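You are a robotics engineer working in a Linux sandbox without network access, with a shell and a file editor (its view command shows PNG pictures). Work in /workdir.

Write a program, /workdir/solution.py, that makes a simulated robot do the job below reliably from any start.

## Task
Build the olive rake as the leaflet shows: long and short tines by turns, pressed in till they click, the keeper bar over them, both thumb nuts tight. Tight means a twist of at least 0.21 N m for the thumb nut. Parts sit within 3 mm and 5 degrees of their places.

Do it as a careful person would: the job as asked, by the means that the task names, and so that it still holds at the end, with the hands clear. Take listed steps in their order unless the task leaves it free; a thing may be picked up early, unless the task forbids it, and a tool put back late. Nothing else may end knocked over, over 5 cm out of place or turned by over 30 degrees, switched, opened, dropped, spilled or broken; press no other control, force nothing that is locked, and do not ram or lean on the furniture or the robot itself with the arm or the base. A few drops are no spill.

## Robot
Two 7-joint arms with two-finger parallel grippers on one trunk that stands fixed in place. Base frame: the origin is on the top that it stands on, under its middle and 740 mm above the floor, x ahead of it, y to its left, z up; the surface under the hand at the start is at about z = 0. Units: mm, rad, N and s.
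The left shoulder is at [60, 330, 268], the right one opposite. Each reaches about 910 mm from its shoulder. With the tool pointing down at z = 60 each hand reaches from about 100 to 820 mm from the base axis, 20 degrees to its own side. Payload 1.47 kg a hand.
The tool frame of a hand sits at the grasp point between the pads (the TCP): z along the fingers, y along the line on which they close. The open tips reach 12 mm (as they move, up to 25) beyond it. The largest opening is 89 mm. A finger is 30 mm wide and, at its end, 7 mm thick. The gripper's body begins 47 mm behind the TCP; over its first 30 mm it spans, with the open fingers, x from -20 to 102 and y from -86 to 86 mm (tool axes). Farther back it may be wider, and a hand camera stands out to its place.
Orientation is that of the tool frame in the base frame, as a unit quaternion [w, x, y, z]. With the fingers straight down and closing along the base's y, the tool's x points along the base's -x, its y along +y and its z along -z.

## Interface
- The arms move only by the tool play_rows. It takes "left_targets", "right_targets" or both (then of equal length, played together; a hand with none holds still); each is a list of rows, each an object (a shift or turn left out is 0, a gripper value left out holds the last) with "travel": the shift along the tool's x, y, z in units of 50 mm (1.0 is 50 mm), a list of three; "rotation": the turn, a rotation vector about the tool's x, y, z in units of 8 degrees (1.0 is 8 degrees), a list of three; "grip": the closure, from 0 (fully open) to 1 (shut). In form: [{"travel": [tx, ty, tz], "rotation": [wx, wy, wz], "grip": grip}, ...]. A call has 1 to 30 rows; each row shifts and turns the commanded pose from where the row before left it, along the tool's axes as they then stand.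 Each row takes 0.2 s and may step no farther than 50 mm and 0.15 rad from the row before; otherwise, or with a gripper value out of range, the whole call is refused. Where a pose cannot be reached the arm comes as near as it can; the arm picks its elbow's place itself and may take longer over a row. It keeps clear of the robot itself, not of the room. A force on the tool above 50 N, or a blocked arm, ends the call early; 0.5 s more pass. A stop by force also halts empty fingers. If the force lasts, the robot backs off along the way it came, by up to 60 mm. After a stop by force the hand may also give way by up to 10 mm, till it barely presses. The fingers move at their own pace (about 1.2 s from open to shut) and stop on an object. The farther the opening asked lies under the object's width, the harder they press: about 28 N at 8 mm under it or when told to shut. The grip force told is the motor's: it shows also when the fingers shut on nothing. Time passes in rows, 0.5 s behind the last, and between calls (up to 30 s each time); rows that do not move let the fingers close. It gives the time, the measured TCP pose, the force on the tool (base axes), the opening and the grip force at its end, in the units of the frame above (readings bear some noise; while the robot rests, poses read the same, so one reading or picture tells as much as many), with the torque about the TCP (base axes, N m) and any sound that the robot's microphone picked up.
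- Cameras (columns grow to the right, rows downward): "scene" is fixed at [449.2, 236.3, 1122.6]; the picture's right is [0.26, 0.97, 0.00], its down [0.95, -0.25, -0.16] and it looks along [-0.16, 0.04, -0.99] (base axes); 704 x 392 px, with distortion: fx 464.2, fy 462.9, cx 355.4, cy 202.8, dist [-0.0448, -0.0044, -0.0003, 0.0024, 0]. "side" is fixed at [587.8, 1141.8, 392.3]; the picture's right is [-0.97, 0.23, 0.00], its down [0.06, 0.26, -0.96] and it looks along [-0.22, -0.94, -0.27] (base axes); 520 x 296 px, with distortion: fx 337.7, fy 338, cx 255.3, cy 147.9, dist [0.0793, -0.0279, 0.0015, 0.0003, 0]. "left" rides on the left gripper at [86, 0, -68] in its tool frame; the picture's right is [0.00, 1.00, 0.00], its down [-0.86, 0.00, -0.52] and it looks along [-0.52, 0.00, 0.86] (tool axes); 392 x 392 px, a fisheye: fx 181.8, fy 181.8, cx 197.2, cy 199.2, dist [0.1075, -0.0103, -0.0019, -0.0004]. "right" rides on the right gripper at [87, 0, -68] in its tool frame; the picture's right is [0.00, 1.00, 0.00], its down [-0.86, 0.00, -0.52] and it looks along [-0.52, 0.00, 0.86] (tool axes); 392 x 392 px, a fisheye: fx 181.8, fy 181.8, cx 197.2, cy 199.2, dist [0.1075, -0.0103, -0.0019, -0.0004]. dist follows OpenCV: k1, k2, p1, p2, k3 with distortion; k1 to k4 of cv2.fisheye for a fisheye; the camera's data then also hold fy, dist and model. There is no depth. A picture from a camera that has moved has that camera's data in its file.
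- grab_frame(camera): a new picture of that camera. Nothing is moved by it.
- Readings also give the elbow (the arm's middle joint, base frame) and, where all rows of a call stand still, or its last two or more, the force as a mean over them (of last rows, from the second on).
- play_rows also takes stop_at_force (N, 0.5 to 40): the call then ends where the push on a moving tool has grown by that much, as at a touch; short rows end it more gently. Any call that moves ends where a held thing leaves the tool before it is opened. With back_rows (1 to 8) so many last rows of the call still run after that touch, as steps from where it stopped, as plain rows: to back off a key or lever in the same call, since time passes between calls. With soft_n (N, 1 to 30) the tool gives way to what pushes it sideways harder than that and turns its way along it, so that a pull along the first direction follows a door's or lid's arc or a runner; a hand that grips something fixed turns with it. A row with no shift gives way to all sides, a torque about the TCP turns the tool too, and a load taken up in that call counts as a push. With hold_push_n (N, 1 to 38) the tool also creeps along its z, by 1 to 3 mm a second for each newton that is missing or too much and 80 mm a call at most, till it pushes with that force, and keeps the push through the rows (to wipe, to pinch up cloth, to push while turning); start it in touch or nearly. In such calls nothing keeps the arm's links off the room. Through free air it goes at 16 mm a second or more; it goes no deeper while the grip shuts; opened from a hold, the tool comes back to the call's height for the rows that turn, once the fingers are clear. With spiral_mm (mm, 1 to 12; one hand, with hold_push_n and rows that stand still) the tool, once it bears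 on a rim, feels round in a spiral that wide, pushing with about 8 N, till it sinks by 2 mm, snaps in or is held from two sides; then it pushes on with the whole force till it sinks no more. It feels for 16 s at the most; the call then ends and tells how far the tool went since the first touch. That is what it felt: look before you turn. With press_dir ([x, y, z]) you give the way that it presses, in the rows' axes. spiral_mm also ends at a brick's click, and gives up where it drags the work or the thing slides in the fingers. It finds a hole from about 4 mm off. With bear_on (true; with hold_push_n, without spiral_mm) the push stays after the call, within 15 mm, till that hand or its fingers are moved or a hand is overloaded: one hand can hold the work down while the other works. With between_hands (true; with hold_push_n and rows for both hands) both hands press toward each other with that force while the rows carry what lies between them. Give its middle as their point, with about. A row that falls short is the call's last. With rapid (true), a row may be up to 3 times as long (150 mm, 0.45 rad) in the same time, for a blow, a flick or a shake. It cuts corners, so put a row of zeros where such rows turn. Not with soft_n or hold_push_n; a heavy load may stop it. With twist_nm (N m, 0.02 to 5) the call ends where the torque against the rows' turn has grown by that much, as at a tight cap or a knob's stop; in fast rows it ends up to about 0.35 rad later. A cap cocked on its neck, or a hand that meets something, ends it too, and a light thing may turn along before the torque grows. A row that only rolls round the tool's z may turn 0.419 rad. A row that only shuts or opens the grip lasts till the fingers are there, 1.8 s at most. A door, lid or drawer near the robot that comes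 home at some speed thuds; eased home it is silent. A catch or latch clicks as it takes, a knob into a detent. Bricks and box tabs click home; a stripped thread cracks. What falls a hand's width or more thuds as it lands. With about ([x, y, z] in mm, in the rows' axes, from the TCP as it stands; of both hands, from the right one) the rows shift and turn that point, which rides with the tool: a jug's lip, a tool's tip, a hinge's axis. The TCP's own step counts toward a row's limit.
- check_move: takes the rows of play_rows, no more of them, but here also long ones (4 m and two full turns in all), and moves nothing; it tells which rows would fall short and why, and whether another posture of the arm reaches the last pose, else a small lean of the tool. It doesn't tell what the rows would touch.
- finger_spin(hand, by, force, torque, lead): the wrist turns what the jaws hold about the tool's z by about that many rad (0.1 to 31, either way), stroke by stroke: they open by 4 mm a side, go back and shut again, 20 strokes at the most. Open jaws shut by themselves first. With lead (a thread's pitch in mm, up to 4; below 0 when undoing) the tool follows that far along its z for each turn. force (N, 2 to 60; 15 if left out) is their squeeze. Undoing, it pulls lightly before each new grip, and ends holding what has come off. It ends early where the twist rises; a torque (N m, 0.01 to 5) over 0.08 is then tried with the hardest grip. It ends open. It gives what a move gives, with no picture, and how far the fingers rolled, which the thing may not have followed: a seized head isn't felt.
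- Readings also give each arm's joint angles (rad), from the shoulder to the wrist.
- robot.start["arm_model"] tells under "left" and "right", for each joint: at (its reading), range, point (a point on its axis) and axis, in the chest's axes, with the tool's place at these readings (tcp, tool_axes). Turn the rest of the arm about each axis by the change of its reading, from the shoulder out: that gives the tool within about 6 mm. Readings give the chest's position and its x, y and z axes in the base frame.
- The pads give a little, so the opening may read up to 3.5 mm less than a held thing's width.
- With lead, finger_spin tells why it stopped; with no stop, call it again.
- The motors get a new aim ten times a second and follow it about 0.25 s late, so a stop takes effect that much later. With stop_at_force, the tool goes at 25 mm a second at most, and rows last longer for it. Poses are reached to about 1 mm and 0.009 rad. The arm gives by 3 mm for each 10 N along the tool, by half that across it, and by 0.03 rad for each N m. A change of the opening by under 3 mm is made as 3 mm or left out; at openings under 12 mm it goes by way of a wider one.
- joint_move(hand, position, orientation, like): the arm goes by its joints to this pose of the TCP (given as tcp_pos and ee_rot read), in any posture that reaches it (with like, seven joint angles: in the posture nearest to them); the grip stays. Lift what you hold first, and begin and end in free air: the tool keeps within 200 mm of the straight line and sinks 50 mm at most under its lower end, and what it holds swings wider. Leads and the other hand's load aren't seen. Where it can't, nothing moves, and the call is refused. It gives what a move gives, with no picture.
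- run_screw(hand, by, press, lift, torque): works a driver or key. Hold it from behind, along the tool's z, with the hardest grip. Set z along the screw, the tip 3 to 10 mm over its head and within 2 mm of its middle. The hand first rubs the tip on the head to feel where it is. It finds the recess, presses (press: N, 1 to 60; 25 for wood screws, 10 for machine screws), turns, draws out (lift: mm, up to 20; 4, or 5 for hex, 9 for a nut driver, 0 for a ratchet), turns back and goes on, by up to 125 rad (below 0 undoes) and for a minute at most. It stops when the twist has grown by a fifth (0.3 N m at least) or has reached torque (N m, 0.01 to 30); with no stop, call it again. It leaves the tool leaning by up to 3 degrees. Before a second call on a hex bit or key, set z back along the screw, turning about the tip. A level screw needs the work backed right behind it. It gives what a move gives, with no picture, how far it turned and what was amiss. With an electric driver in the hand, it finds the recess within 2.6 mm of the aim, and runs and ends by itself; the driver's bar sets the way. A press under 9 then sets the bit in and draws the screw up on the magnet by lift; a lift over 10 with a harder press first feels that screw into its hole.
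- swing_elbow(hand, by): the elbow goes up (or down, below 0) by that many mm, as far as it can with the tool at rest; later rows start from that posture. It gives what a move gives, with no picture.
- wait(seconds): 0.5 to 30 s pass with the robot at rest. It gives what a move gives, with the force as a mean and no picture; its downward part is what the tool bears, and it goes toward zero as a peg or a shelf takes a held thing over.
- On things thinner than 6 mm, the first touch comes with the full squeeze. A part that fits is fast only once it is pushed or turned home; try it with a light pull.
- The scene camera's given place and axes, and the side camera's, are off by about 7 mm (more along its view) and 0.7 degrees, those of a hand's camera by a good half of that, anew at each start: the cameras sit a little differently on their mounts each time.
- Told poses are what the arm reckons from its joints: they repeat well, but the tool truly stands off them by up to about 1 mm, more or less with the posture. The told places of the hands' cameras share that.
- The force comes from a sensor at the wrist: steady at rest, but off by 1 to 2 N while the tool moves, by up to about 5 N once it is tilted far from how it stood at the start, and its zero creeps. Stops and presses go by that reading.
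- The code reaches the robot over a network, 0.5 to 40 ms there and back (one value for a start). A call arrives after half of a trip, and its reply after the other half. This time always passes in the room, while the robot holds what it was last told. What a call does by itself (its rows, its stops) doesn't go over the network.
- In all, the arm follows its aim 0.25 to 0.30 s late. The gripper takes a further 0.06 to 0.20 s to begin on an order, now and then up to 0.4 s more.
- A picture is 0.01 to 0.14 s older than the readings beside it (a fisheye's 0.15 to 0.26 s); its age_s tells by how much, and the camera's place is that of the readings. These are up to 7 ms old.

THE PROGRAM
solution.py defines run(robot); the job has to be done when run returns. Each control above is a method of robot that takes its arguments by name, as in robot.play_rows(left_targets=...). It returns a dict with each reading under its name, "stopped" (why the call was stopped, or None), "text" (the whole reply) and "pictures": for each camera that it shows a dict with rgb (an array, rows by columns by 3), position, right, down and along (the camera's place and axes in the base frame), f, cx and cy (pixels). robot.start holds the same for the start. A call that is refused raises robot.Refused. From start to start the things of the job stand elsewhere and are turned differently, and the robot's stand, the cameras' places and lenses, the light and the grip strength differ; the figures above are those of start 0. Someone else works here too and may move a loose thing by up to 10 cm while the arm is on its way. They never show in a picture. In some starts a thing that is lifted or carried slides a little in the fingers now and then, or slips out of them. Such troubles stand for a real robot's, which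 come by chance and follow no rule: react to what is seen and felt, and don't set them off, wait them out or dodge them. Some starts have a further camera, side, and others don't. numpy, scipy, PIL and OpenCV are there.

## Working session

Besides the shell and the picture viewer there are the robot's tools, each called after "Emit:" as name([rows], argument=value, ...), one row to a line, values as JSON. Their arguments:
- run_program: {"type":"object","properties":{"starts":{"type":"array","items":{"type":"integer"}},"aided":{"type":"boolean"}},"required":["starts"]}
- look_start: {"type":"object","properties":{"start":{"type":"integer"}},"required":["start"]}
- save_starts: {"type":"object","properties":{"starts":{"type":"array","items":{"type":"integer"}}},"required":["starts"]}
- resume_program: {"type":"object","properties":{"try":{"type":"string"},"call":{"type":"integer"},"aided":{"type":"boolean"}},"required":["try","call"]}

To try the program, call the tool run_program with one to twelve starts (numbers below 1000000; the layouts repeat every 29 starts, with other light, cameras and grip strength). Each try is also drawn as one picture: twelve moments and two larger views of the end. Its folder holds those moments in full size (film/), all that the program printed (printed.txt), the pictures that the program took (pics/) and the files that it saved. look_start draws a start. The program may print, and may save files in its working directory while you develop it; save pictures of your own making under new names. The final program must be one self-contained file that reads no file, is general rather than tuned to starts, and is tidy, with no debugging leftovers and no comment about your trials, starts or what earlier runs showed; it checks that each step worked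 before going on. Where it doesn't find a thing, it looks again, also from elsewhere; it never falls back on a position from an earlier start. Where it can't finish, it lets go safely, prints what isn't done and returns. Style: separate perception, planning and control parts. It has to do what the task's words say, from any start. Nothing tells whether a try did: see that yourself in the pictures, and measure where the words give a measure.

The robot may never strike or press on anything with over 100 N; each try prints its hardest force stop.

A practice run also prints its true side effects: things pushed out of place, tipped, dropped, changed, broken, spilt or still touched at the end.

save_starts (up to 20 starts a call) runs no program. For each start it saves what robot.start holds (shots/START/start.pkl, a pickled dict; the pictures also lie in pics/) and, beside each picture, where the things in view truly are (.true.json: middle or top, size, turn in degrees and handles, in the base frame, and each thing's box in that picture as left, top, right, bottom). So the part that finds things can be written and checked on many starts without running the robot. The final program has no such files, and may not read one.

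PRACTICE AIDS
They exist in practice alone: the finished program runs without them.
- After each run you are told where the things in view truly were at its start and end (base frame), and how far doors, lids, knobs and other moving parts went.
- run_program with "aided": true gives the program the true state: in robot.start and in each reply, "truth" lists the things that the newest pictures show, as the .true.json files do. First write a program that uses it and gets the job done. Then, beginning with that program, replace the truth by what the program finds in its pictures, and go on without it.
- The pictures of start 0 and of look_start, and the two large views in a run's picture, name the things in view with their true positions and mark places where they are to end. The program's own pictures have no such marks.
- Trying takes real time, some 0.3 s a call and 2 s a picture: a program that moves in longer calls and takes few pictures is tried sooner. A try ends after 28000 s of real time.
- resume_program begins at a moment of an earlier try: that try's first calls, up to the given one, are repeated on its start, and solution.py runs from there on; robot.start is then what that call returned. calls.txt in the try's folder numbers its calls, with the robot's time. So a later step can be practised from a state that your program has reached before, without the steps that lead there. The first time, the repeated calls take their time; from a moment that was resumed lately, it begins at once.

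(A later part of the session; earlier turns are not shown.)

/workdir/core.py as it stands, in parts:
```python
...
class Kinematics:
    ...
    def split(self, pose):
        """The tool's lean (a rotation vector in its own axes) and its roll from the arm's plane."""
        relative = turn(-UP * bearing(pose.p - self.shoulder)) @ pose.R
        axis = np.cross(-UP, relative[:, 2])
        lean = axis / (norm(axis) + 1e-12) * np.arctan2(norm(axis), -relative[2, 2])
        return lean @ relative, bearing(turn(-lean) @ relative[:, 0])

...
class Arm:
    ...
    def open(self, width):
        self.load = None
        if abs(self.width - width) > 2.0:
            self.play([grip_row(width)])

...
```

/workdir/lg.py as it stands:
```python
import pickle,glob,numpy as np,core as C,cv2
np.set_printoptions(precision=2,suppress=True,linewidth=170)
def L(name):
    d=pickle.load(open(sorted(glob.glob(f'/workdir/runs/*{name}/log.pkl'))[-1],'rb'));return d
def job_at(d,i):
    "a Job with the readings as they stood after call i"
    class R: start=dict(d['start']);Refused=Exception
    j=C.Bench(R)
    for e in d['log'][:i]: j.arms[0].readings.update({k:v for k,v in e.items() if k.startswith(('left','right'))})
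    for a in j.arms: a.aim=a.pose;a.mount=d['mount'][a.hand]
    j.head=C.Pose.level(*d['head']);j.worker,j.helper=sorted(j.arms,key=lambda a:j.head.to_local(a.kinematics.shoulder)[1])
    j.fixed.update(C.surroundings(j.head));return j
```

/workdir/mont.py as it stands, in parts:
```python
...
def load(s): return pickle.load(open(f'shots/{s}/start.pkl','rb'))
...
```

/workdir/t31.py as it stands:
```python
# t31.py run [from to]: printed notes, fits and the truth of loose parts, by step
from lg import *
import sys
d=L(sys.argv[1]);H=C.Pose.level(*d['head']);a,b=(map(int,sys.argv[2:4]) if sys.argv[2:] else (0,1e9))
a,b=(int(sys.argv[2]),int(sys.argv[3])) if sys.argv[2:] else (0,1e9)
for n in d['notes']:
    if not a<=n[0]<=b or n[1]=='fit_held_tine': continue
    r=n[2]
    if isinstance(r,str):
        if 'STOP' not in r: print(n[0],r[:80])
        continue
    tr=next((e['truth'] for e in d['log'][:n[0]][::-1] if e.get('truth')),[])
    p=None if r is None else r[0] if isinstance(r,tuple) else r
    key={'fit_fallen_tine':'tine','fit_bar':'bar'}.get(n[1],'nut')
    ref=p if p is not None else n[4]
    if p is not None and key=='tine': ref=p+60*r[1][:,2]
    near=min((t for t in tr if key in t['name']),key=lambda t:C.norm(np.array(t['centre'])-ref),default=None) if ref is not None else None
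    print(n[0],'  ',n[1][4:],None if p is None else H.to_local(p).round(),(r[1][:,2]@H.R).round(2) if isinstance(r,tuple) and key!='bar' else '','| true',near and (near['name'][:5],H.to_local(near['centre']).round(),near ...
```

Emit:
run_program(starts=[17,19,20,22,23,24,25,26])

```text
start 17: the program ran to its end; ended at 1621 s after 950 calls; force stops 0; side effects: none; picture: runs/028_start17/film.png
truly, at the start (base frame, mm): keeper bar middle [393.0, 504.0, 6.0], turned 25.0 degrees; long tine middle [661.0, 478.0, 89.0], turned -135.0 degrees; long tine middle [637.0, 454.0, 89.0], turned -135.0 degrees; long tine middle [613.0, 429.0, 89.0], turned -135.0 degrees; long tine middle [589.0, 405.0, 89.0], turned -135.0 degrees; long tine middle [565.0, 381.0, 89.0], turned -135.0 degrees; long tine middle [541.0, 357.0, 89.0], turned -135.0 degrees; short tine middle [204.0, 20.0, 69.0], turned -135.0 degrees; short tine middle [180.0, -4.0, 69.0], turned -135.0 degrees; short tine middle [156.0, -28.0, 69.0], turned -135.0 degrees; short tine middle [132.0, -52.0, 69.0], turned -135.0 degrees; short tine middle [108.0, -76.0, 69.0], turned -135.0 degrees; thumb nut middle [199.0, 129.0, 8.0], turned 80.0 degrees; thumb nut middle [84.0, 17.0, 8.0], turned -123.0 degrees; rake head middle [382.0, 184.0, 88.0], turned -135.0 degrees; leaflet middle [622.0, 99.0, 133.0], turned -148.0 degrees
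truly, at the end (base frame, mm): keeper bar middle [381.0, 184.0, 136.0], turned 45.0 degrees; long tine middle [460.0, 262.0, 177.0], turned -135.0 degrees; long tine middle [429.0, 231.0, 177.0], turned -136.0 degrees; long tine middle [397.0, 200.0, 177.0], turned -135.0 degrees; long tine middle [366.0, 169.0, 177.0], turned -145.0 degrees; long tine middle [335.0, 138.0, 177.0], turned -136.0 degrees; long tine middle [304.0, 107.0, 177.0], turned -135.0 degrees; short tine middle [444.0, 246.0, 157.0], turned -135.0 degrees; short tine middle [413.0, 215.0, 157.0], turned -135.0 degrees; short tine middle [382.0, 184.0, 157.0], turned 43.0 degrees; short tine middle [351.0, 153.0, 157.0], turned -135.0 degrees; short tine middle [319.0, 122.0, 157.0], turned -146.0 degrees; thumb nut middle [490.0, 291.0, 150.0], turned 42.0 degrees; thumb nut middle [274.0, 77.0, 150.0], turned 71.0 degrees
267 short tine 3: it slipped out of the fingers
278 short tine 3: it does not stand in its hole
357 short tine 3: it slipped out of the fingers
502 keeper bar: it slipped out of the fingers
565   STOP stopped in row 5 (left hand): it sank and bears again, or is held from two sides; the comm
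581 thumb nut 1: it does not go into its place
950 The rake is built.
real 1730 s, cpu 66 s

start 19: the program ran to its end; ended at 1037 s after 680 calls; force stops 0; side effects: none; picture: runs/028_start19/film.png
truly, at the start (base frame, mm): keeper bar middle [385.0, 482.0, 6.0], turned -174.0 degrees; long tine middle [661.0, 478.0, 89.0], turned -135.0 degrees; long tine middle [637.0, 454.0, 89.0], turned -135.0 degrees; long tine middle [613.0, 429.0, 89.0], turned -135.0 degrees; long tine middle [589.0, 405.0, 89.0], turned -135.0 degrees; long tine middle [565.0, 381.0, 89.0], turned -135.0 degrees; long tine middle [541.0, 357.0, 89.0], turned -135.0 degrees; short tine middle [204.0, 20.0, 69.0], turned -135.0 degrees; short tine middle [180.0, -4.0, 69.0], turned -135.0 degrees; short tine middle [156.0, -28.0, 69.0], turned -135.0 degrees; short tine middle [132.0, -52.0, 69.0], turned -135.0 degrees; short tine middle [108.0, -76.0, 69.0], turned -135.0 degrees; thumb nut middle [272.0, 209.0, 8.0], turned -9.0 degrees; thumb nut middle [69.0, 60.0, 8.0], turned -40.0 degrees; rake head middle [382.0, 184.0, 88.0], turned -135.0 degrees; leaflet middle [614.0, 63.0, 133.0], turned -123.0 degrees
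truly, at the end (base frame, mm): keeper bar middle [382.0, 185.0, 136.0], turned -135.0 degrees; long tine middle [460.0, 261.0, 177.0], turned -135.0 degrees; long tine middle [428.0, 230.0, 177.0], turned -136.0 degrees; long tine middle [397.0, 199.0, 177.0], turned -135.0 degrees; long tine middle [366.0, 168.0, 177.0], turned -135.0 degrees; long tine middle [335.0, 137.0, 177.0], turned -135.0 degrees; long tine middle [304.0, 106.0, 177.0], turned -135.0 degrees; short tine middle [444.0, 246.0, 157.0], turned -135.0 degrees; short tine middle [413.0, 215.0, 157.0], turned -135.0 degrees; short tine middle [382.0, 184.0, 157.0], turned -135.0 degrees; short tine middle [350.0, 153.0, 157.0], turned -135.0 degrees; short tine middle [319.0, 122.0, 157.0], turned -135.0 degrees; thumb nut middle [489.0, 291.0, 150.0], turned -83.0 degrees; thumb nut middle [274.0, 77.0, 150.0], turned 87.0 degrees; leaflet middle [614.0, 63.0, 133.0], turned -123.0 degrees
586   STOP stopped in row 5 (left hand): it sank and bears again, or is held from two sides; the comm
680 The rake is built.
real 1220 s, cpu 33 s

start 20: the program ran to its end; ended at 1085 s after 710 calls; force stops 0; side effects: none; picture: runs/028_start20/film.png
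truly, at the start (base frame, mm): keeper bar middle [458.0, 491.0, 6.0], turned 19.0 degrees; long tine middle [661.0, 477.0, 89.0], turned -135.0 degrees; long tine middle [637.0, 453.0, 89.0], turned -135.0 degrees; long tine middle [613.0, 429.0, 89.0], turned -135.0 degrees; long tine middle [589.0, 405.0, 89.0], turned -135.0 degrees; long tine middle [565.0, 381.0, 89.0], turned -135.0 degrees; long tine middle [541.0, 357.0, 89.0], turned -135.0 degrees; short tine middle [204.0, 20.0, 69.0], turned -135.0 degrees; short tine middle [180.0, -4.0, 69.0], turned -135.0 degrees; short tine middle [156.0, -28.0, 69.0], turned -135.0 degrees; short tine middle [132.0, -52.0, 69.0], turned -135.0 degrees; short tine middle [107.0, -76.0, 69.0], turned -135.0 degrees; thumb nut middle [214.0, 181.0, 8.0], turned -167.0 degrees; thumb nut middle [88.0, 54.0, 8.0], turned -10.0 degrees; rake head middle [382.0, 184.0, 88.0], turned -135.0 degrees; leaflet middle [624.0, 7.0, 133.0], turned -133.0 degrees
truly, at the end (base frame, mm): keeper bar middle [380.0, 184.0, 136.0], turned 45.0 degrees; long tine middle [460.0, 261.0, 177.0], turned -136.0 degrees; long tine middle [429.0, 230.0, 177.0], turned -136.0 degrees; long tine middle [397.0, 199.0, 177.0], turned -135.0 degrees; long tine middle [366.0, 168.0, 177.0], turned -135.0 degrees; long tine middle [335.0, 137.0, 177.0], turned -135.0 degrees; long tine middle [304.0, 106.0, 177.0], turned -135.0 degrees; short tine middle [444.0, 246.0, 157.0], turned -136.0 degrees; short tine middle [413.0, 215.0, 157.0], turned -135.0 degrees; short tine middle [382.0, 184.0, 157.0], turned -136.0 degrees; short tine middle [351.0, 153.0, 157.0], turned -135.0 degrees; short tine middle [319.0, 122.0, 157.0], turned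 -135.0 degrees; thumb nut middle [490.0, 291.0, 150.0], turned -3.0 degrees; thumb nut middle [274.0, 77.0, 150.0], turned 100.0 degrees; leaflet middle [624.0, 7.0, 133.0], turned -133.0 degrees
710 The rake is built.
real 1282 s, cpu 34 s

start 22: the program ran to its end; ended at 2054 s after 1373 calls; force stops 0; side effects: none; picture: runs/028_start22/film.png
truly, at the start (base frame, mm): keeper bar middle [22.0, -140.0, 6.0], turned 132.0 degrees; long tine middle [88.0, 95.0, 89.0], turned -45.0 degrees; long tine middle [112.0, 71.0, 89.0], turned -45.0 degrees; long tine middle [136.0, 47.0, 89.0], turned -45.0 degrees; long tine middle [161.0, 23.0, 89.0], turned -45.0 degrees; long tine middle [185.0, -1.0, 89.0], turned -45.0 degrees; long tine middle [209.0, -25.0, 89.0], turned -45.0 degrees; short tine middle [546.0, -362.0, 69.0], turned -45.0 degrees; short tine middle [570.0, -386.0, 69.0], turned -45.0 degrees; short tine middle [594.0, -410.0, 69.0], turned -45.0 degrees; short tine middle [618.0, -434.0, 69.0], turned -45.0 degrees; short tine middle [642.0, -458.0, 69.0], turned -45.0 degrees; thumb nut middle [435.0, -523.0, 8.0], turned 141.0 degrees; thumb nut middle [532.0, -449.0, 8.0], turned 111.0 degrees; rake head middle [382.0, -184.0, 88.0], turned -45.0 degrees; leaflet middle [558.0, -14.0, 133.0], turned -27.0 degrees
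truly, at the end (base frame, mm): keeper bar middle [383.0, -186.0, 136.0], turned 135.0 degrees; long tine middle [305.0, -106.0, 177.0], turned -45.0 degrees; long tine middle [336.0, -138.0, 177.0], turned -45.0 degrees; long tine middle [367.0, -169.0, 177.0], turned -45.0 degrees; long tine middle [398.0, -200.0, 177.0], turned -44.0 degrees; long tine middle [429.0, -231.0, 177.0], turned -45.0 degrees; long tine middle [460.0, -262.0, 177.0], turned -45.0 degrees; short tine middle [320.0, -122.0, 157.0], turned -45.0 degrees; short tine middle [351.0, -153.0, 157.0], turned -45.0 degrees; short tine middle [382.0, -184.0, 157.0], turned -45.0 degrees; short tine middle [413.0, -216.0, 157.0], turned -45.0 degrees; short tine middle [444.0, -247.0, 157.0], turned -60.0 degrees; thumb nut middle [489.0, -292.0, 150.0], turned 155.0 degrees; thumb nut middle [275.0, -77.0, 150.0], turned 173.0 degrees; leaflet middle [558.0, -14.0, 133.0], turned -27.0 degrees
317 short tine 5: it slipped out of the fingers
490 keeper bar: there is no way to carry it to the head
643 keeper bar: the right arm fell short of its aim
761 keeper bar: it slipped out of the fingers
1373 The rake is built.
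real 4455 s, cpu 2362 s

start 23: the program ran to its end; ended at 1414 s after 864 calls; force stops 0; side effects: none; picture: runs/028_start23/film.png
truly, at the start (base frame, mm): keeper bar middle [156.0, -210.0, 6.0], turned 138.0 degrees; long tine middle [88.0, 95.0, 89.0], turned -45.0 degrees; long tine middle [112.0, 71.0, 89.0], turned -45.0 degrees; long tine middle [136.0, 47.0, 89.0], turned -45.0 degrees; long tine middle [161.0, 23.0, 89.0], turned -45.0 degrees; long tine middle [185.0, -1.0, 89.0], turned -45.0 degrees; long tine middle [209.0, -25.0, 89.0], turned -45.0 degrees; short tine middle [546.0, -362.0, 69.0], turned -45.0 degrees; short tine middle [570.0, -386.0, 69.0], turned -45.0 degrees; short tine middle [594.0, -410.0, 69.0], turned -45.0 degrees; short tine middle [618.0, -434.0, 69.0], turned -45.0 degrees; short tine middle [642.0, -458.0, 69.0], turned -45.0 degrees; thumb nut middle [400.0, -385.0, 8.0], turned 75.0 degrees; thumb nut middle [401.0, -545.0, 8.0], turned 34.0 degrees; rake head middle [382.0, -184.0, 88.0], turned -45.0 degrees; leaflet middle [625.0, -85.0, 133.0], turned -32.0 degrees
truly, at the end (base frame, mm): keeper bar middle [382.0, -185.0, 136.0], turned 135.0 degrees; long tine middle [304.0, -105.0, 177.0], turned -45.0 degrees; long tine middle [335.0, -137.0, 177.0], turned -49.0 degrees; long tine middle [366.0, -168.0, 177.0], turned -45.0 degrees; long tine middle [397.0, -199.0, 177.0], turned -45.0 degrees; long tine middle [428.0, -230.0, 177.0], turned -44.0 degrees; long tine middle [459.0, -261.0, 177.0], turned -45.0 degrees; short tine middle [319.0, -121.0, 157.0], turned -99.0 degrees; short tine middle [350.0, -152.0, 157.0], turned -45.0 degrees; short tine middle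 [382.0, -183.0, 157.0], turned -45.0 degrees; short tine middle [413.0, -215.0, 157.0], turned -45.0 degrees; short tine middle [444.0, -246.0, 157.0], turned -45.0 degrees; thumb nut middle [274.0, -76.0, 150.0], turned 98.0 degrees; thumb nut middle [489.0, -291.0, 150.0], turned 146.0 degrees
145 long tine 5: it slipped out of the fingers
309 short tine 1: it slipped out of the fingers
340 short tine 1: it did not come between the fingers
696 thumb nut 2: it slipped out of the fingers
864 The rake is built.
real 1559 s, cpu 66 s

start 24: the program ran to its end; ended at 1383 s after 837 calls; force stops 0; side effects: none; picture: runs/028_start24/film.png
truly, at the start (base frame, mm): keeper bar middle [365.0, 476.0, 6.0], turned 61.0 degrees; long tine middle [661.0, 478.0, 89.0], turned -135.0 degrees; long tine middle [637.0, 454.0, 89.0], turned -135.0 degrees; long tine middle [613.0, 429.0, 89.0], turned -135.0 degrees; long tine middle [589.0, 405.0, 89.0], turned -135.0 degrees; long tine middle [565.0, 381.0, 89.0], turned -135.0 degrees; long tine middle [541.0, 357.0, 89.0], turned -135.0 degrees; short tine middle [204.0, 20.0, 69.0], turned -135.0 degrees; short tine middle [180.0, -4.0, 69.0], turned -135.0 degrees; short tine middle [156.0, -28.0, 69.0], turned -135.0 degrees; short tine middle [132.0, -52.0, 69.0], turned -135.0 degrees; short tine middle [108.0, -76.0, 69.0], turned -135.0 degrees; thumb nut middle [235.0, 209.0, 8.0], turned 135.0 degrees; thumb nut middle [81.0, 37.0, 8.0], turned -99.0 degrees; rake head middle [382.0, 184.0, 88.0], turned -135.0 degrees; leaflet middle [600.0, 91.0, 133.0], turned -128.0 degrees
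truly, at the end (base frame, mm): keeper bar middle [381.0, 183.0, 136.0], turned -135.0 degrees; long tine middle [460.0, 262.0, 177.0], turned -135.0 degrees; long tine middle [429.0, 231.0, 177.0], turned -135.0 degrees; long tine middle [397.0, 200.0, 177.0], turned -135.0 degrees; long tine middle [366.0, 169.0, 177.0], turned -136.0 degrees; long tine middle [335.0, 138.0, 177.0], turned -135.0 degrees; long tine middle [304.0, 107.0, 177.0], turned -136.0 degrees; short tine middle [444.0, 246.0, 157.0], turned -135.0 degrees; short tine middle [413.0, 215.0, 157.0], turned -135.0 degrees; short tine middle [382.0, 184.0, 157.0], turned -135.0 degrees; short tine middle [351.0, 153.0, 157.0], turned -135.0 degrees; short tine middle [319.0, 122.0, 157.0], turned -135.0 degrees; thumb nut middle [274.0, 77.0, 150.0], turned -97.0 degrees; thumb nut middle [490.0, 291.0, 150.0], turned -7.0 degrees; leaflet middle [600.0, 91.0, 133.0], turned -128.0 degrees
449 thumb nut 1: it did not come between the fingers
741   STOP stopped in row 5 (left hand): it sank and bears again, or is held from two sides; the comm
837 The rake is built.
real 1521 s, cpu 41 s

start 25: the program ran to its end; ended at 1552 s after 952 calls; force stops 0; side effects: none; picture: runs/028_start25/film.png
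truly, at the start (base frame, mm): keeper bar middle [402.0, 419.0, 6.0], turned 60.0 degrees; long tine middle [661.0, 477.0, 89.0], turned -135.0 degrees; long tine middle [637.0, 453.0, 89.0], turned -135.0 degrees; long tine middle [613.0, 429.0, 89.0], turned -135.0 degrees; long tine middle [589.0, 405.0, 89.0], turned -135.0 degrees; long tine middle [565.0, 381.0, 89.0], turned -135.0 degrees; long tine middle [541.0, 357.0, 89.0], turned -135.0 degrees; short tine middle [204.0, 20.0, 69.0], turned -135.0 degrees; short tine middle [180.0, -4.0, 69.0], turned -135.0 degrees; short tine middle [156.0, -28.0, 69.0], turned -135.0 degrees; short tine middle [132.0, -52.0, 69.0], turned -135.0 degrees; short tine middle [107.0, -76.0, 69.0], turned -135.0 degrees; thumb nut middle [159.0, 123.0, 8.0], turned -87.0 degrees; thumb nut middle [-16.0, 192.0, 8.0], turned -166.0 degrees; rake head middle [382.0, 184.0, 88.0], turned -135.0 degrees; leaflet middle [586.0, 47.0, 133.0], turned -128.0 degrees
truly, at the end (base frame, mm): keeper bar middle [383.0, 184.0, 136.0], turned -135.0 degrees; long tine middle [460.0, 262.0, 177.0], turned -135.0 degrees; long tine middle [429.0, 231.0, 177.0], turned -135.0 degrees; long tine middle [398.0, 200.0, 177.0], turned -135.0 degrees; long tine middle [367.0, 169.0, 177.0], turned -75.0 degrees; long tine middle [335.0, 138.0, 177.0], turned -125.0 degrees; long tine middle [304.0, 107.0, 177.0], turned -135.0 degrees; short tine middle [445.0, 246.0, 157.0], turned -136.0 degrees; short tine middle [413.0, 215.0, 157.0], turned -135.0 degrees; short tine middle [382.0, 184.0, 157.0], turned -135.0 degrees; short tine middle [351.0, 153.0, 157.0], turned -135.0 degrees; short tine middle [320.0, 122.0, 157.0], turned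 -135.0 degrees; thumb nut middle [490.0, 291.0, 150.0], turned -128.0 degrees; thumb nut middle [274.0, 77.0, 150.0], turned 177.0 degrees; leaflet middle [586.0, 47.0, 133.0], turned -128.0 degrees
108 long tine 3: it slipped out of the fingers
463 thumb nut 1: it did not come between the fingers
516   STOP stopped in row 5 (left hand): it sank and bears again, or is held from two sides; the comm
760 thumb nut 2: it slipped out of the fingers
857   STOP stopped in row 5 (left hand): it sank and bears again, or is held from two sides; the comm
952 The rake is built.
real 1669 s, cpu 44 s

start 26: the program ran to its end; ended at 967 s after 619 calls; force stops 0; side effects: none; picture: runs/028_start26/film.png
truly, at the start (base frame, mm): keeper bar middle [162.0, -221.0, 6.0], turned 120.0 degrees; long tine middle [88.0, 95.0, 89.0], turned -45.0 degrees; long tine middle [112.0, 71.0, 89.0], turned -45.0 degrees; long tine middle [136.0, 47.0, 89.0], turned -45.0 degrees; long tine middle [161.0, 23.0, 89.0], turned -45.0 degrees; long tine middle [185.0, -1.0, 89.0], turned -45.0 degrees; long tine middle [209.0, -25.0, 89.0], turned -45.0 degrees; short tine middle [546.0, -362.0, 69.0], turned -45.0 degrees; short tine middle [570.0, -386.0, 69.0], turned -45.0 degrees; short tine middle [594.0, -410.0, 69.0], turned -45.0 degrees; short tine middle [618.0, -434.0, 69.0], turned -45.0 degrees; short tine middle [642.0, -458.0, 69.0], turned -45.0 degrees; thumb nut middle [241.0, -446.0, 8.0], turned -52.0 degrees; thumb nut middle [489.0, -438.0, 8.0], turned 72.0 degrees; rake head middle [382.0, -184.0, 88.0], turned -45.0 degrees; leaflet middle [565.0, -74.0, 133.0], turned -41.0 degrees
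truly, at the end (base frame, mm): keeper bar middle [382.0, -185.0, 136.0], turned 135.0 degrees; long tine middle [305.0, -106.0, 177.0], turned -45.0 degrees; long tine middle [336.0, -137.0, 177.0], turned -46.0 degrees; long tine middle [367.0, -168.0, 177.0], turned -45.0 degrees; long tine middle [398.0, -200.0, 177.0], turned -45.0 degrees; long tine middle [429.0, -231.0, 177.0], turned -45.0 degrees; long tine middle [460.0, -262.0, 177.0], turned -44.0 degrees; short tine middle [320.0, -122.0, 157.0], turned -45.0 degrees; short tine middle [351.0, -153.0, 157.0], turned -45.0 degrees; short tine middle [382.0, -184.0, 157.0], turned -45.0 degrees; short tine middle [413.0, -215.0, 157.0], turned -45.0 degrees; short tine middle [444.0, -246.0, 157.0], turned -45.0 degrees; thumb nut middle [490.0, -292.0, 150.0], turned -134.0 degrees; thumb nut middle [275.0, -76.0, 150.0], turned 136.0 degrees; leaflet middle [565.0, -74.0, 133.0], turned -41.0 degrees
619 The rake is built.
real 1169 s, cpu 23 s
```

```bash
cd /workdir && cat > t34.py <<'E'
from lg import *
import sys
for f in sorted(glob.glob(f'runs/{sys.argv[1]}*/log.pkl')):
    d=pickle.load(open(f,'rb'));h=job_at(d,1).worker.hand;log=d['log'];o=[]
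    for name in('thumb nut 1','thumb nut 2'):
        strokes=[];idle=0
        for e in log:
            if e['step']!=name or e['call']!='play_rows': continue
            if 'regrip' in e['stack']:
                if e[h+'_width']>35: idle=e[h+'_moment'][2];strokes.append(0)
            elif 'stroke' in e['stack']: strokes[-1]=max(strokes[-1],e[h+'_moment'][2]-idle)
        o.append((len(strokes),np.round(strokes[-3:],2).tolist()))
    heard=[e['text'].split('heard')[1].split('\n')[0][:14] for e in log if 'heard' in e.get('text','')]
    gaps=sorted(((round(b['clock']-a['clock']),i) for i,(a,b) in enumerate(zip(log,log[1:])) if 'clock' in a and 'clock' in b),reverse=True)[:2]
    print(f[5:17],o,{k:heard.count(k) for k in set(heard)},gaps)
E
python t34.py 028; python t31.py 028_start22
```

```text
028_start17/ [(25, [0.0, 0.4, 0.44]), (25, [0.0, 0.38, 0.47])] {': snap': 11, ': thud': 3} [(12, 573), (9, 563)]
028_start19/ [(25, [0.0, 0.41, 0.5]), (25, [0.04, 0.33, 0.34])] {': snap': 11} [(7, 309), (7, 283)]
028_start20/ [(25, [0.0, 0.34, 0.41]), (25, [0.02, 0.33, 0.42])] {': snap': 11} [(7, 613), (7, 612)]
028_start22/ [(25, [0.03, 0.42, 0.53]), (25, [0.0, 0.4, 0.47])] {': snap': 11, ': thud': 1} [(37, 490), (34, 610)]
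028_start23/ [(25, [0.02, 0.44, 0.49]), (25, [0.03, 0.4, 0.45])] {': snap': 11, ': thud': 2} [(7, 720), (7, 453)]
028_start24/ [(25, [0.0, 0.34, 0.33]), (25, [0.03, 0.45, 0.46])] {': snap': 11} [(12, 739), (7, 582)]
028_start25/ [(25, [0.0, 0.39, 0.49]), (25, [0.0, 0.35, 0.36])] {': snap': 11} [(7, 825), (7, 747)]
028_start26/ [(25, [0.03, 0.36, 0.43]), (25, [0.01, 0.35, 0.39])] {': snap': 11} [(7, 205), (7, 171)]
317 short tine 5: it slipped out of the fingers
345    fallen_tine [114. -94.   8.] [-0.94 -0.33 -0.05] | true None
381    fallen_tine [ 196. -184.    8.] [-1.    0.01 -0.05] | true None
451    bar [-285. -222.    0.]  | true None
457    bar [-289. -230.    0.]  | true None
468    bar [-366. -238.    0.]  | true None
484    bar [-367. -241.    0.]  | true None
490 keeper bar: there is no way to carry it to the head
545    bar [-389. -241.    0.]  | true None
552    bar [-388. -240.    0.]  | true None
558 keeper bar: there is no way to carry it to the head
590    bar [-406. -240.    0.]  | true None
605    bar [-405. -239.    0.]  | true None
611 keeper bar: there is no way to carry it to the head
636    bar [-420. -239.    0.]  | true None
643 keeper bar: the right arm fell short of its aim
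659    bar [-420. -239.    0.]  | true None
713    bar [-420. -236.    0.]  | true None
761 keeper bar: it slipped out of the fingers
819    bar [ -12. -224.    0.]  | true None
858    bar [ -11. -225.    0.]  | true None
951    nut [294. -80.  16.]  | true None
992    nut [294. -80.  16.]  | true None
1040    nut [-152.    1.  201.]  | true None
1207    nut [ 278. -201.   16.]  | true None
1256    nut [ 278. -201.   16.]  | true None
1279    nut [152.  -1. 201.]  | true None
1373 The rake is built.
```

View /workdir/runs/028_start22/film.png

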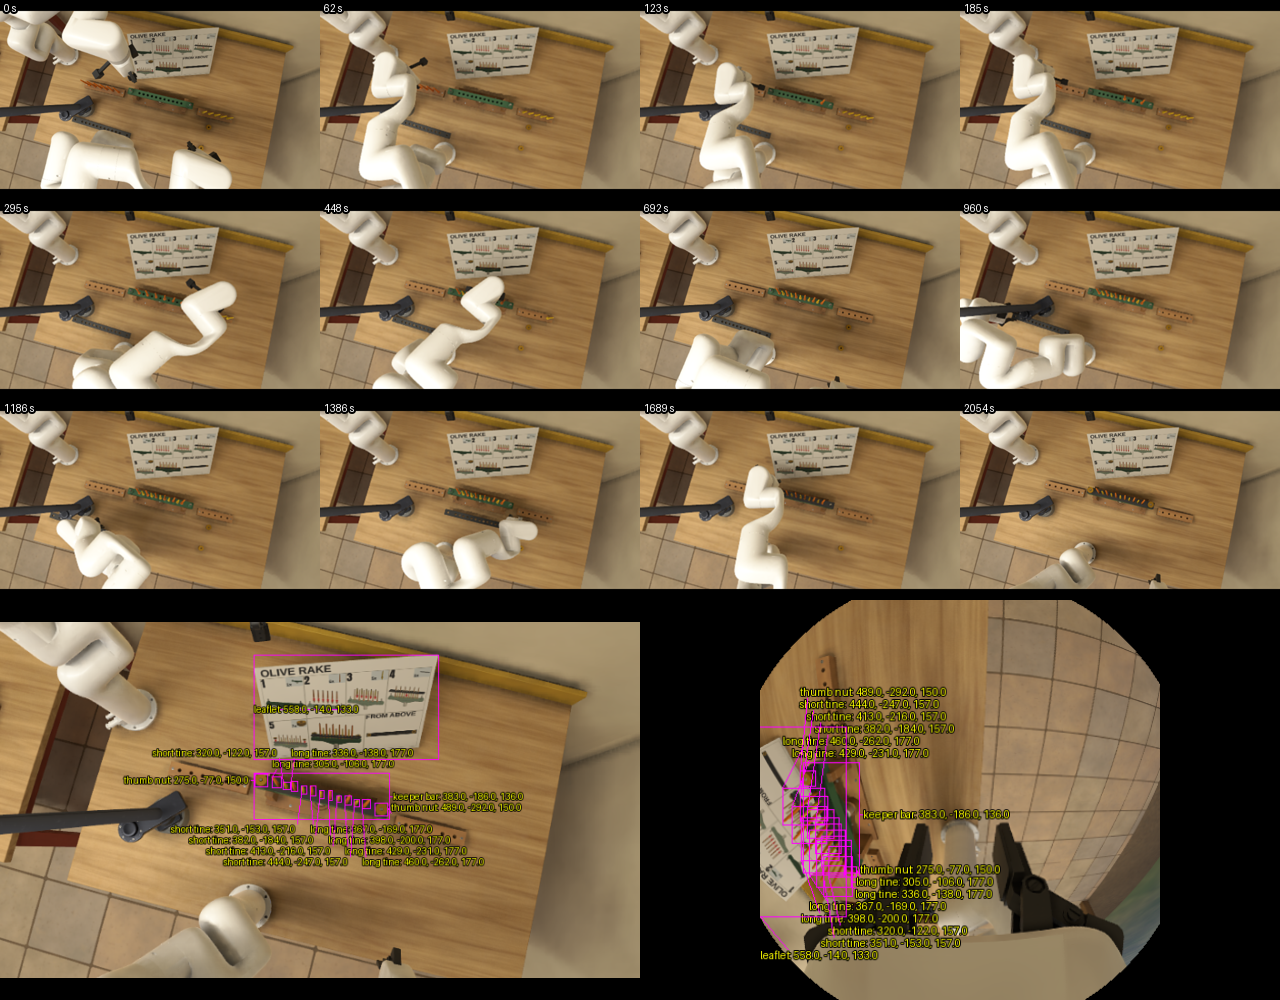

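```bash
cd /workdir && python lv.py 028_start22 450 765 | cut -c1-110 | awk '{k=$2} k!=p||/>|S$|S /{print} {p=k}' | head -120
```

```text
   > fit_bar (array([-285.3, -222.1,    0. ]), array([0., 0., 1.]), np.float64(0.58))
452 open/approach 1  -290.3 -219.8 252.3 w 50.0  
454 go_far/approach right 200.0  -290.4 -219.7 252.1 w 50.0  
   > fit_bar (array([-288.5, -229.9,    0. ]), array([0., 0., 1.]), np.float64(0.21))
459 go_far/look_at 12  -272.8 -220.0 320.1 w 50.0  
   > fit_bar (array([-365.9, -238.1,    0. ]), array([0., 0., 1.]), np.float64(0.63))
470 go_far/approach right 200.0  -283.2 -211.3 239.4 w 50.0  
   > fit_bar (array([-366.7, -241.4,    0. ]), array([0., 0., 1.]), np.float64(0.65))
485 creep/pick 10 12.0  -536.5 -232.2 47.5 w 50.0  
486 centre/pick 1  -536.4 -231.0 46.1 w 50.0  
487 pick/take 7 5.0  -527.5 -231.2 29.9 w 50.0  
488 shut/pick 1  -527.7 -231.9 30.0 w 31.8  
489 pick/take 3  -528.1 -231.9 38.6 w 31.8  
   > print keeper bar: there is no way to carry it to the head
491 draw_back/free_hand 6  -548.2 -230.2 158.4 w 31.8  
492 feel_down/put_down 30 3.0  -549.2 -229.9 69.8 w 31.8  
493 feel_down/put_down 15 3.0  -549.6 -230.9 30.0 w 31.8 S 
494 open/put_down 1  -549.5 -230.9 30.0 w 45.5  
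495 put_down/free_hand 3  -569.1 -229.2 85.0 w 45.5  
497 go_far/look_at right 200.0  -569.4 -229.2 85.1 w 45.5  
   > fit_bar (array([-388.8, -240.9,    0. ]), array([0., 0., 1.]), np.float64(0.7))
546 open/approach 1  -454.5 -298.2 238.4 w 49.6  
548 go_far/approach right 200.0  -454.5 -298.1 238.3 w 49.6  
   > fit_bar (array([-388.4, -240. ,    0. ]), array([0., 0., 1.]), np.float64(0.69))
553 creep/pick 10 12.0  -553.7 -229.9 46.3 w 49.6  
554 centre/pick 1  -553.7 -229.9 46.4 w 49.6  
555 pick/take 6 5.0  -547.6 -230.9 30.1 w 49.6  
556 shut/pick 1  -547.6 -230.7 30.1 w 31.8  
557 pick/take 2  -547.8 -230.1 37.9 w 31.8  
   > print keeper bar: there is no way to carry it to the head
559 feel_down/put_down 18 3.0  -564.4 -229.4 30.1 w 31.8 S 
560 open/put_down 1  -564.4 -229.3 30.0 w 45.5  
561 put_down/free_hand 3  -580.8 -228.0 87.4 w 45.5  
563 go_far/look_at right 200.0  -581.0 -228.1 86.7 w 45.5  
   > fit_bar (array([-406.4, -239.5,    0. ]), array([0., 0., 1.]), np.float64(0.7))
591 open/approach 1  -503.3 -294.9 237.6 w 49.6  
593 go_far/approach right 200.0  -503.4 -294.8 237.5 w 49.6  
   > fit_bar (array([-405.1, -238.9,    0. ]), array([0., 0., 1.]), np.float64(0.69))
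606 creep/pick 10 12.0  -565.6 -227.8 46.5 w 49.6  
607 centre/pick 1  -566.1 -229.4 46.6 w 49.6  
608 pick/take 6 5.0  -561.0 -229.7 29.3 w 49.6  
609 shut/pick 1  -560.8 -229.8 29.1 w 31.8  
610 pick/take 2  -561.4 -230.0 37.1 w 31.8  
   > print keeper bar: there is no way to carry it to the head
612 feel_down/put_down 20 3.0  -574.2 -229.1 29.1 w 31.8 S 
613 open/put_down 1  -574.1 -229.0 29.0 w 45.5  
614 put_down/free_hand 3  -584.6 -228.4 87.6 w 45.5  
616 go_far/look_at right 200.0  -584.6 -228.5 87.2 w 45.5  
   > fit_bar (array([-419.8, -239.3,    0. ]), array([0., 0., 1.]), np.float64(0.72))
637 open/approach 1  -483.0 -299.7 238.0 w 49.6  
639 go_far/approach right 200.0  -483.1 -299.7 238.1 w 49.6  
   > print keeper bar: the right arm fell short of its aim
645 go_far/look_at right 200.0  -513.0 -278.8 190.8 w 49.6  
   > fit_bar (array([-419.8, -239.2,    0. ]), array([0., 0., 1.]), np.float64(0.72))
661 go_far/approach right 200.0  -481.7 -300.2 238.7 w 49.6  
   > fit_bar (array([-419.5, -236.5,    0. ]), array([0., 0., 1.]), np.float64(0.81))
714 creep/pick 10 12.0  -284.6 -246.0 46.6 w 49.6  
715 centre/pick 1  -284.9 -245.1 46.8 w 49.6  
716 pick/take 6 5.0  -280.2 -245.7 29.5 w 49.6  
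717 shut/pick 1  -280.2 -245.9 29.4 w 31.8  
718 pick/take 3  -280.3 -245.0 37.3 w 31.8  
721 go_far/set_aside right 200.0  -291.3 -244.9 81.1 w 31.8  
760 go_far/set_aside 4  112.8 -27.5 319.8 w 0.0 S HEARD
761 open/go_far 1  112.7 -27.4 319.7 w 14.1  
   > print keeper bar: it slipped out of the fingers
763 go_far/use right 200.0  112.7 -27.4 319.6 w 14.1  
```

```bash
cd /workdir && f() { python lv.py $1 $2 $3 | cut -c1-100 | awk '{k=$2} k!=p||/>|S$|S /{print} {p=k}'; echo; }; f 028_start24 425 480; f 028_start25 440 500; f 028_start17 552 590
```

```text
426 feel_down/put_down 17 3.0  -129.0 -184.6 48.7 w 30.0 S 
427 open/put_down 1  -129.0 -184.6 48.7 w 43.9  
428 put_down/set_aside 3  -108.5 -184.6 103.1 w 43.9  
430 go_far/look_at 16 12.0  -111.9 -184.4 147.5 w 43.9  
   > fit_nut [-145.6 -186.    16. ]
441 go_far/approach 30  -156.7 -187.3 103.2 w 43.9  
   > fit_nut [-155.7 -179.8   16. ]
445 creep/pick 10 12.0  -157.0 -180.1 48.6 w 43.9  
446 centre/pick 1  -155.3 -180.0 47.4 w 43.9  
448 pick/take 6 5.0  -156.0 -180.0 39.1 w 43.9 S 
449 creep/pick 13 12.0  -155.5 -179.9 75.4 w 43.9  
   > print thumb nut 1: it did not come between the fingers
451 go_far/look_at 12  -166.4 -184.1 320.7 w 43.9  
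   > fit_fallen_nut (array([-139.5, -182.7,   16. ]), array([-0.,  0., -1.]))
475 go_far/approach 12  -160.9 -187.9 69.5 w 43.9  
   > fit_nut None
479 go_far/look_at 12  -151.5 -183.4 318.2 w 43.9  

441 go_far/look_at left 200.0  36.4 -83.9 351.2 w 45.6  
   > fit_nut [ 200.4 -115.    16. ]
453 open/approach 1  226.1 -134.3 145.2 w 41.6  
455 go_far/approach 4  200.5 -116.6 75.3 w 41.6  
   > fit_nut [ 200.5 -114.8   16. ]
458 creep/pick 10 12.0  200.5 -116.5 48.1 w 41.6  
459 centre/pick 1  200.3 -115.0 48.0 w 41.6  
460 pick/take 6 5.0  200.2 -114.5 30.3 w 41.6  
461 shut/pick 1  200.2 -114.5 30.3 w 0.0  
462 open/pick 1  200.2 -114.5 30.3 w 41.2  
463 creep/pick 15 12.0  200.3 -116.0 75.6 w 41.2  
   > print thumb nut 1: it did not come between the fingers
465 go_far/look_at 12  187.3 -113.8 320.0 w 41.2  
   > fit_fallen_nut (array([ 109.5, -105.4,    0. ]), array([0., 0., 1.]))
498 go_far/approach 24  110.7 -105.1 76.0 w 41.2  

553 pick/take 6 5.0  168.2 -90.4 30.9 w 41.7  
554 shut/pick 1  168.2 -90.6 30.9 w 28.9  
555 pick/take 2  168.2 -90.5 38.1 w 28.9  
558 go_far/carry 30  -34.6 -98.9 74.6 w 27.7  
   > fit_nut [-159.8   -0.5  200.6]
563 centre/spiral_in 1  -144.3 0.3 200.9 w 27.7  
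564 feel_down/spiral_in 10 4.0  -144.0 0.5 198.8 w 27.7 S 
565 spiral_in/start 5 8.0  -139.1 -1.3 192.8 w 27.7 S 
   > print   STOP stopped in row 5 (left hand): it sank and bears again, or is held from two sides; 
566 spiral_in/start 2  -139.1 -1.5 200.6 w 27.7  
567 centre/spiral_in 1  -147.0 2.2 201.0 w 27.7  
569 feel_down/spiral_in 10 4.0  -145.9 2.1 198.1 w 27.7 S 
570 spiral_in/start 5 8.0  -150.8 1.0 187.4 w 27.7 S 
   > print   STOP stopped in row 5 (left hand): it sank and bears again, or is held from two sides; 
571 spiral_in/start 2  -150.9 1.1 200.5 w 27.7  
572 centre/spiral_in 1  -144.6 -3.0 200.3 w 27.7  
574 feel_down/spiral_in 10 4.0  -145.1 -2.5 197.8 w 27.7 S 
575 spiral_in/start 5 8.0  -150.2 0.5 187.2 w 27.7 S 
   > print   STOP stopped in row 5 (left hand): it sank and bears again, or is held from two sides; 
576 spiral_in/start 2  -150.5 0.7 201.3 w 27.7  
577 centre/spiral_in 1  -140.0 1.0 200.5 w 27.7  
579 feel_down/spiral_in 10 4.0  -142.0 0.8 197.6 w 27.7 S 
580 spiral_in/start 5 8.0  -137.9 -1.6 191.8 w 27.7 S 
   > print   STOP stopped in row 5 (left hand): it sank and bears again, or is held from two sides; 
581 spiral_in/start 2  -137.9 -1.7 200.5 w 27.7  
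   > print thumb nut 1: it does not go into its place
582 draw_back/free_hand 7  -137.5 -1.0 301.4 w 27.7  
584 go_far/set_aside 30  -213.8 -66.1 159.9 w 0.0 S HEARD
585 open/go_far 1  -213.9 -66.2 159.9 w 14.0  
587 go_far/look_at 8  -207.8 -55.7 319.7 w 14.0  
```

```bash
cd /workdir && cat pv.py; python lv.py 028_start24 405 490 all | grep -v check_move | cut -c1-100 | awk '{k=$2} k!=p||/>|S$|S /{print} {p=k}'; python - <<'E'
from lg import *
d=L('028_start17');print([(i+1) for i,e in enumerate(d['log']) if e['call']=='grab_frame' and 540<i<600])
for i in range(553,563): e=d['log'][i];print(i+1,e['call'],e.get('left_width'),e.get('left_gripper_force'),e.get('text','')[:200])
E
```

```text
from lg import *
import sys
# pv.py run scale cols calls... : pictures of those calls
d=L(sys.argv[1]);sc=float(sys.argv[2]);cols=int(sys.argv[3]);ims=[]
for c in sys.argv[4:]:
    crop=None
    if ':' in c: c,q=c.split(':');crop=list(map(int,q.split(',')))
    im=list(d['log'][int(c)-1]['pictures'].values())[0]['rgb'][:,:,::-1]
    if crop: im=im[crop[1]:crop[3],crop[0]:crop[2]]
    im=cv2.resize(np.ascontiguousarray(im),None,fx=sc,fy=sc,interpolation=cv2.INTER_CUBIC);cv2.putText(im,c,(3,14),0,.5,(0,255,255),1);ims.append(im)
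H=max(i.shape[0] for i in ims);W=max(i.shape[1] for i in ims);o=np.zeros((H*((len(ims)+cols-1)//cols),W*cols,3),np.uint8)
for k,i in enumerate(ims): o[k//cols*H:k//cols*H+i.shape[0],k%cols*W:k%cols*W+i.shape[1]]=i
cv2.imwrite('v/out.png',o)
406 go_far/approach 24  285.0 -100.7 72.5 w 41.2  
409 look/take left  w None  
   > fit_nut [ 315.6 -107.9   16. ]
410 creep/pick 9 12.0  298.7 -103.7 48.0 w 41.2  
411 centre/pick 1  297.9 -104.5 46.7 w 41.2  
413 pick/take 6 5.0  305.5 -106.5 32.7 w 41.2  
414 shut/pick 1  305.5 -106.6 32.7 w 30.0  
415 pick/take 2  305.3 -107.1 40.2 w 30.0  
417 allows/set_aside 18  w None  
418 go_far/set_aside 30  105.8 -46.7 318.8 w 30.0  
426 feel_down/put_down 17 3.0  -129.0 -184.6 48.7 w 30.0 S 
427 open/put_down 1  -129.0 -184.6 48.7 w 43.9  
428 put_down/set_aside 3  -108.5 -184.6 103.1 w 43.9  
429 allows/look_at 5  w None  
430 go_far/look_at 16 12.0  -111.9 -184.4 147.5 w 43.9  
435 look/look_at left  w None  
436 allows/look_at 4  w None  
437 go_far/look_at 8  -171.6 -188.2 145.0 w 43.9  
439 look/look_at left  w None  
   > fit_nut [-145.6 -186.    16. ]
440 allows/approach 26  w None  
441 go_far/approach 30  -156.7 -187.3 103.2 w 43.9  
444 look/take left  w None  
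   > fit_nut [-155.7 -179.8   16. ]
445 creep/pick 10 12.0  -157.0 -180.1 48.6 w 43.9  
446 centre/pick 1  -155.3 -180.0 47.4 w 43.9  
448 pick/take 6 5.0  -156.0 -180.0 39.1 w 43.9 S 
449 creep/pick 13 12.0  -155.5 -179.9 75.4 w 43.9  
   > print thumb nut 1: it did not come between the fingers
450 allows/look_at 6  w None  
451 go_far/look_at 12  -166.4 -184.1 320.7 w 43.9  
454 look/look_at left  w None  
455 allows/look_at 5  w None  
456 go_far/look_at 10  -103.3 -175.9 134.5 w 43.9  
458 look/look_at left  w None  
459 allows/look_at 11  w None  
460 go_far/look_at 22  -140.0 -192.0 139.8 w 43.9  
462 look/look_at left  w None  
463 allows/look_at 16  w None  
464 go_far/look_at 30  -136.9 -184.8 139.7 w 43.9  
468 look/look_at left  w None  
469 allows/look_at 16  w None  
470 go_far/look_at 30  -145.4 -178.7 140.0 w 43.9  
473 look/look_at left  w None  
   > fit_fallen_nut (array([-139.5, -182.7,   16. ]), array([-0.,  0., -1.]))
474 allows/approach 7  w None  
475 go_far/approach 12  -160.9 -187.9 69.5 w 43.9  
477 look/take left  w None  
   > fit_nut None
478 allows/look_at 6  w None  
479 go_far/look_at 12  -151.5 -183.4 318.2 w 43.9  
482 look/look_at left  w None  
483 allows/look_at 5  w None  
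484 go_far/look_at 10  -103.2 -175.2 136.0 w 43.9  
486 look/look_at left  w None  
487 allows/look_at 11  w None  
488 go_far/look_at 22  -140.9 -190.4 140.7 w 43.9  
490 look/look_at left  w None  
[544, 549, 562, 589, 594, 598]
554 play_rows 28.9 27.6 
555 play_rows 28.9 0.2 
556 play_rows 27.7 28.1 
557 check_move None None every row is in reach
558 play_rows 27.7 27.9 
559 play_rows 27.7 27.7 
560 play_rows 27.7 28.1 
561 play_rows 27.7 28.2 
562 grab_frame None None 
563 play_rows 27.7 28.3 
```

```bash
cd /workdir && python pv.py 028_start24 1.5 4 409:90,60,310,300 439:90,60,310,300 444:90,60,310,300 458:90,60,310,300 462:90,60,310,300 468:90,60,310,300 477:90,60,310,300 && cp v/out.png v/o1.png && python pv.py 028_start17 2 2 549:90,120,310,340 562:90,120,310,340 && python -c "
import cv2,numpy as np
a=cv2.imread('v/o1.png');b=cv2.imread('v/out.png');b=cv2.resize(b,None,fx=.75,fy=.75)
o=np.zeros((a.shape[0]+b.shape[0],a.shape[1],3),np.uint8);o[:a.shape[0]]=a;o[a.shape[0]:,:b.shape[1]]=b;cv2.imwrite('v/out.png',o)"; python t31.py 028_start24 400 700
```

```text
403    nut [ 316. -108.   16.]  | true None
409    nut [ 316. -108.   16.]  | true None
439    nut [-146. -186.   16.]  | true None
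444    nut [-156. -180.   16.]  | true None
449 thumb nut 1: it did not come between the fingers
473    fallen_nut [-140. -183.   16.] [-0.  0. -1.] | true None
477    nut None  | true None
501    fallen_nut [-140. -183.   28.] [-0.  0. -1.] | true None
505    nut [-137. -178.   28.]  | true None
544    fallen_nut [-215. -147.   15.] [-1.    0.09  0.  ] | true None
594    fallen_nut [-298. -144.    0.] [0. 0. 1.] | true None
598    nut [-299. -144.   16.]  | true None
608    nut [-152.   -1.  201.]  | true None
```

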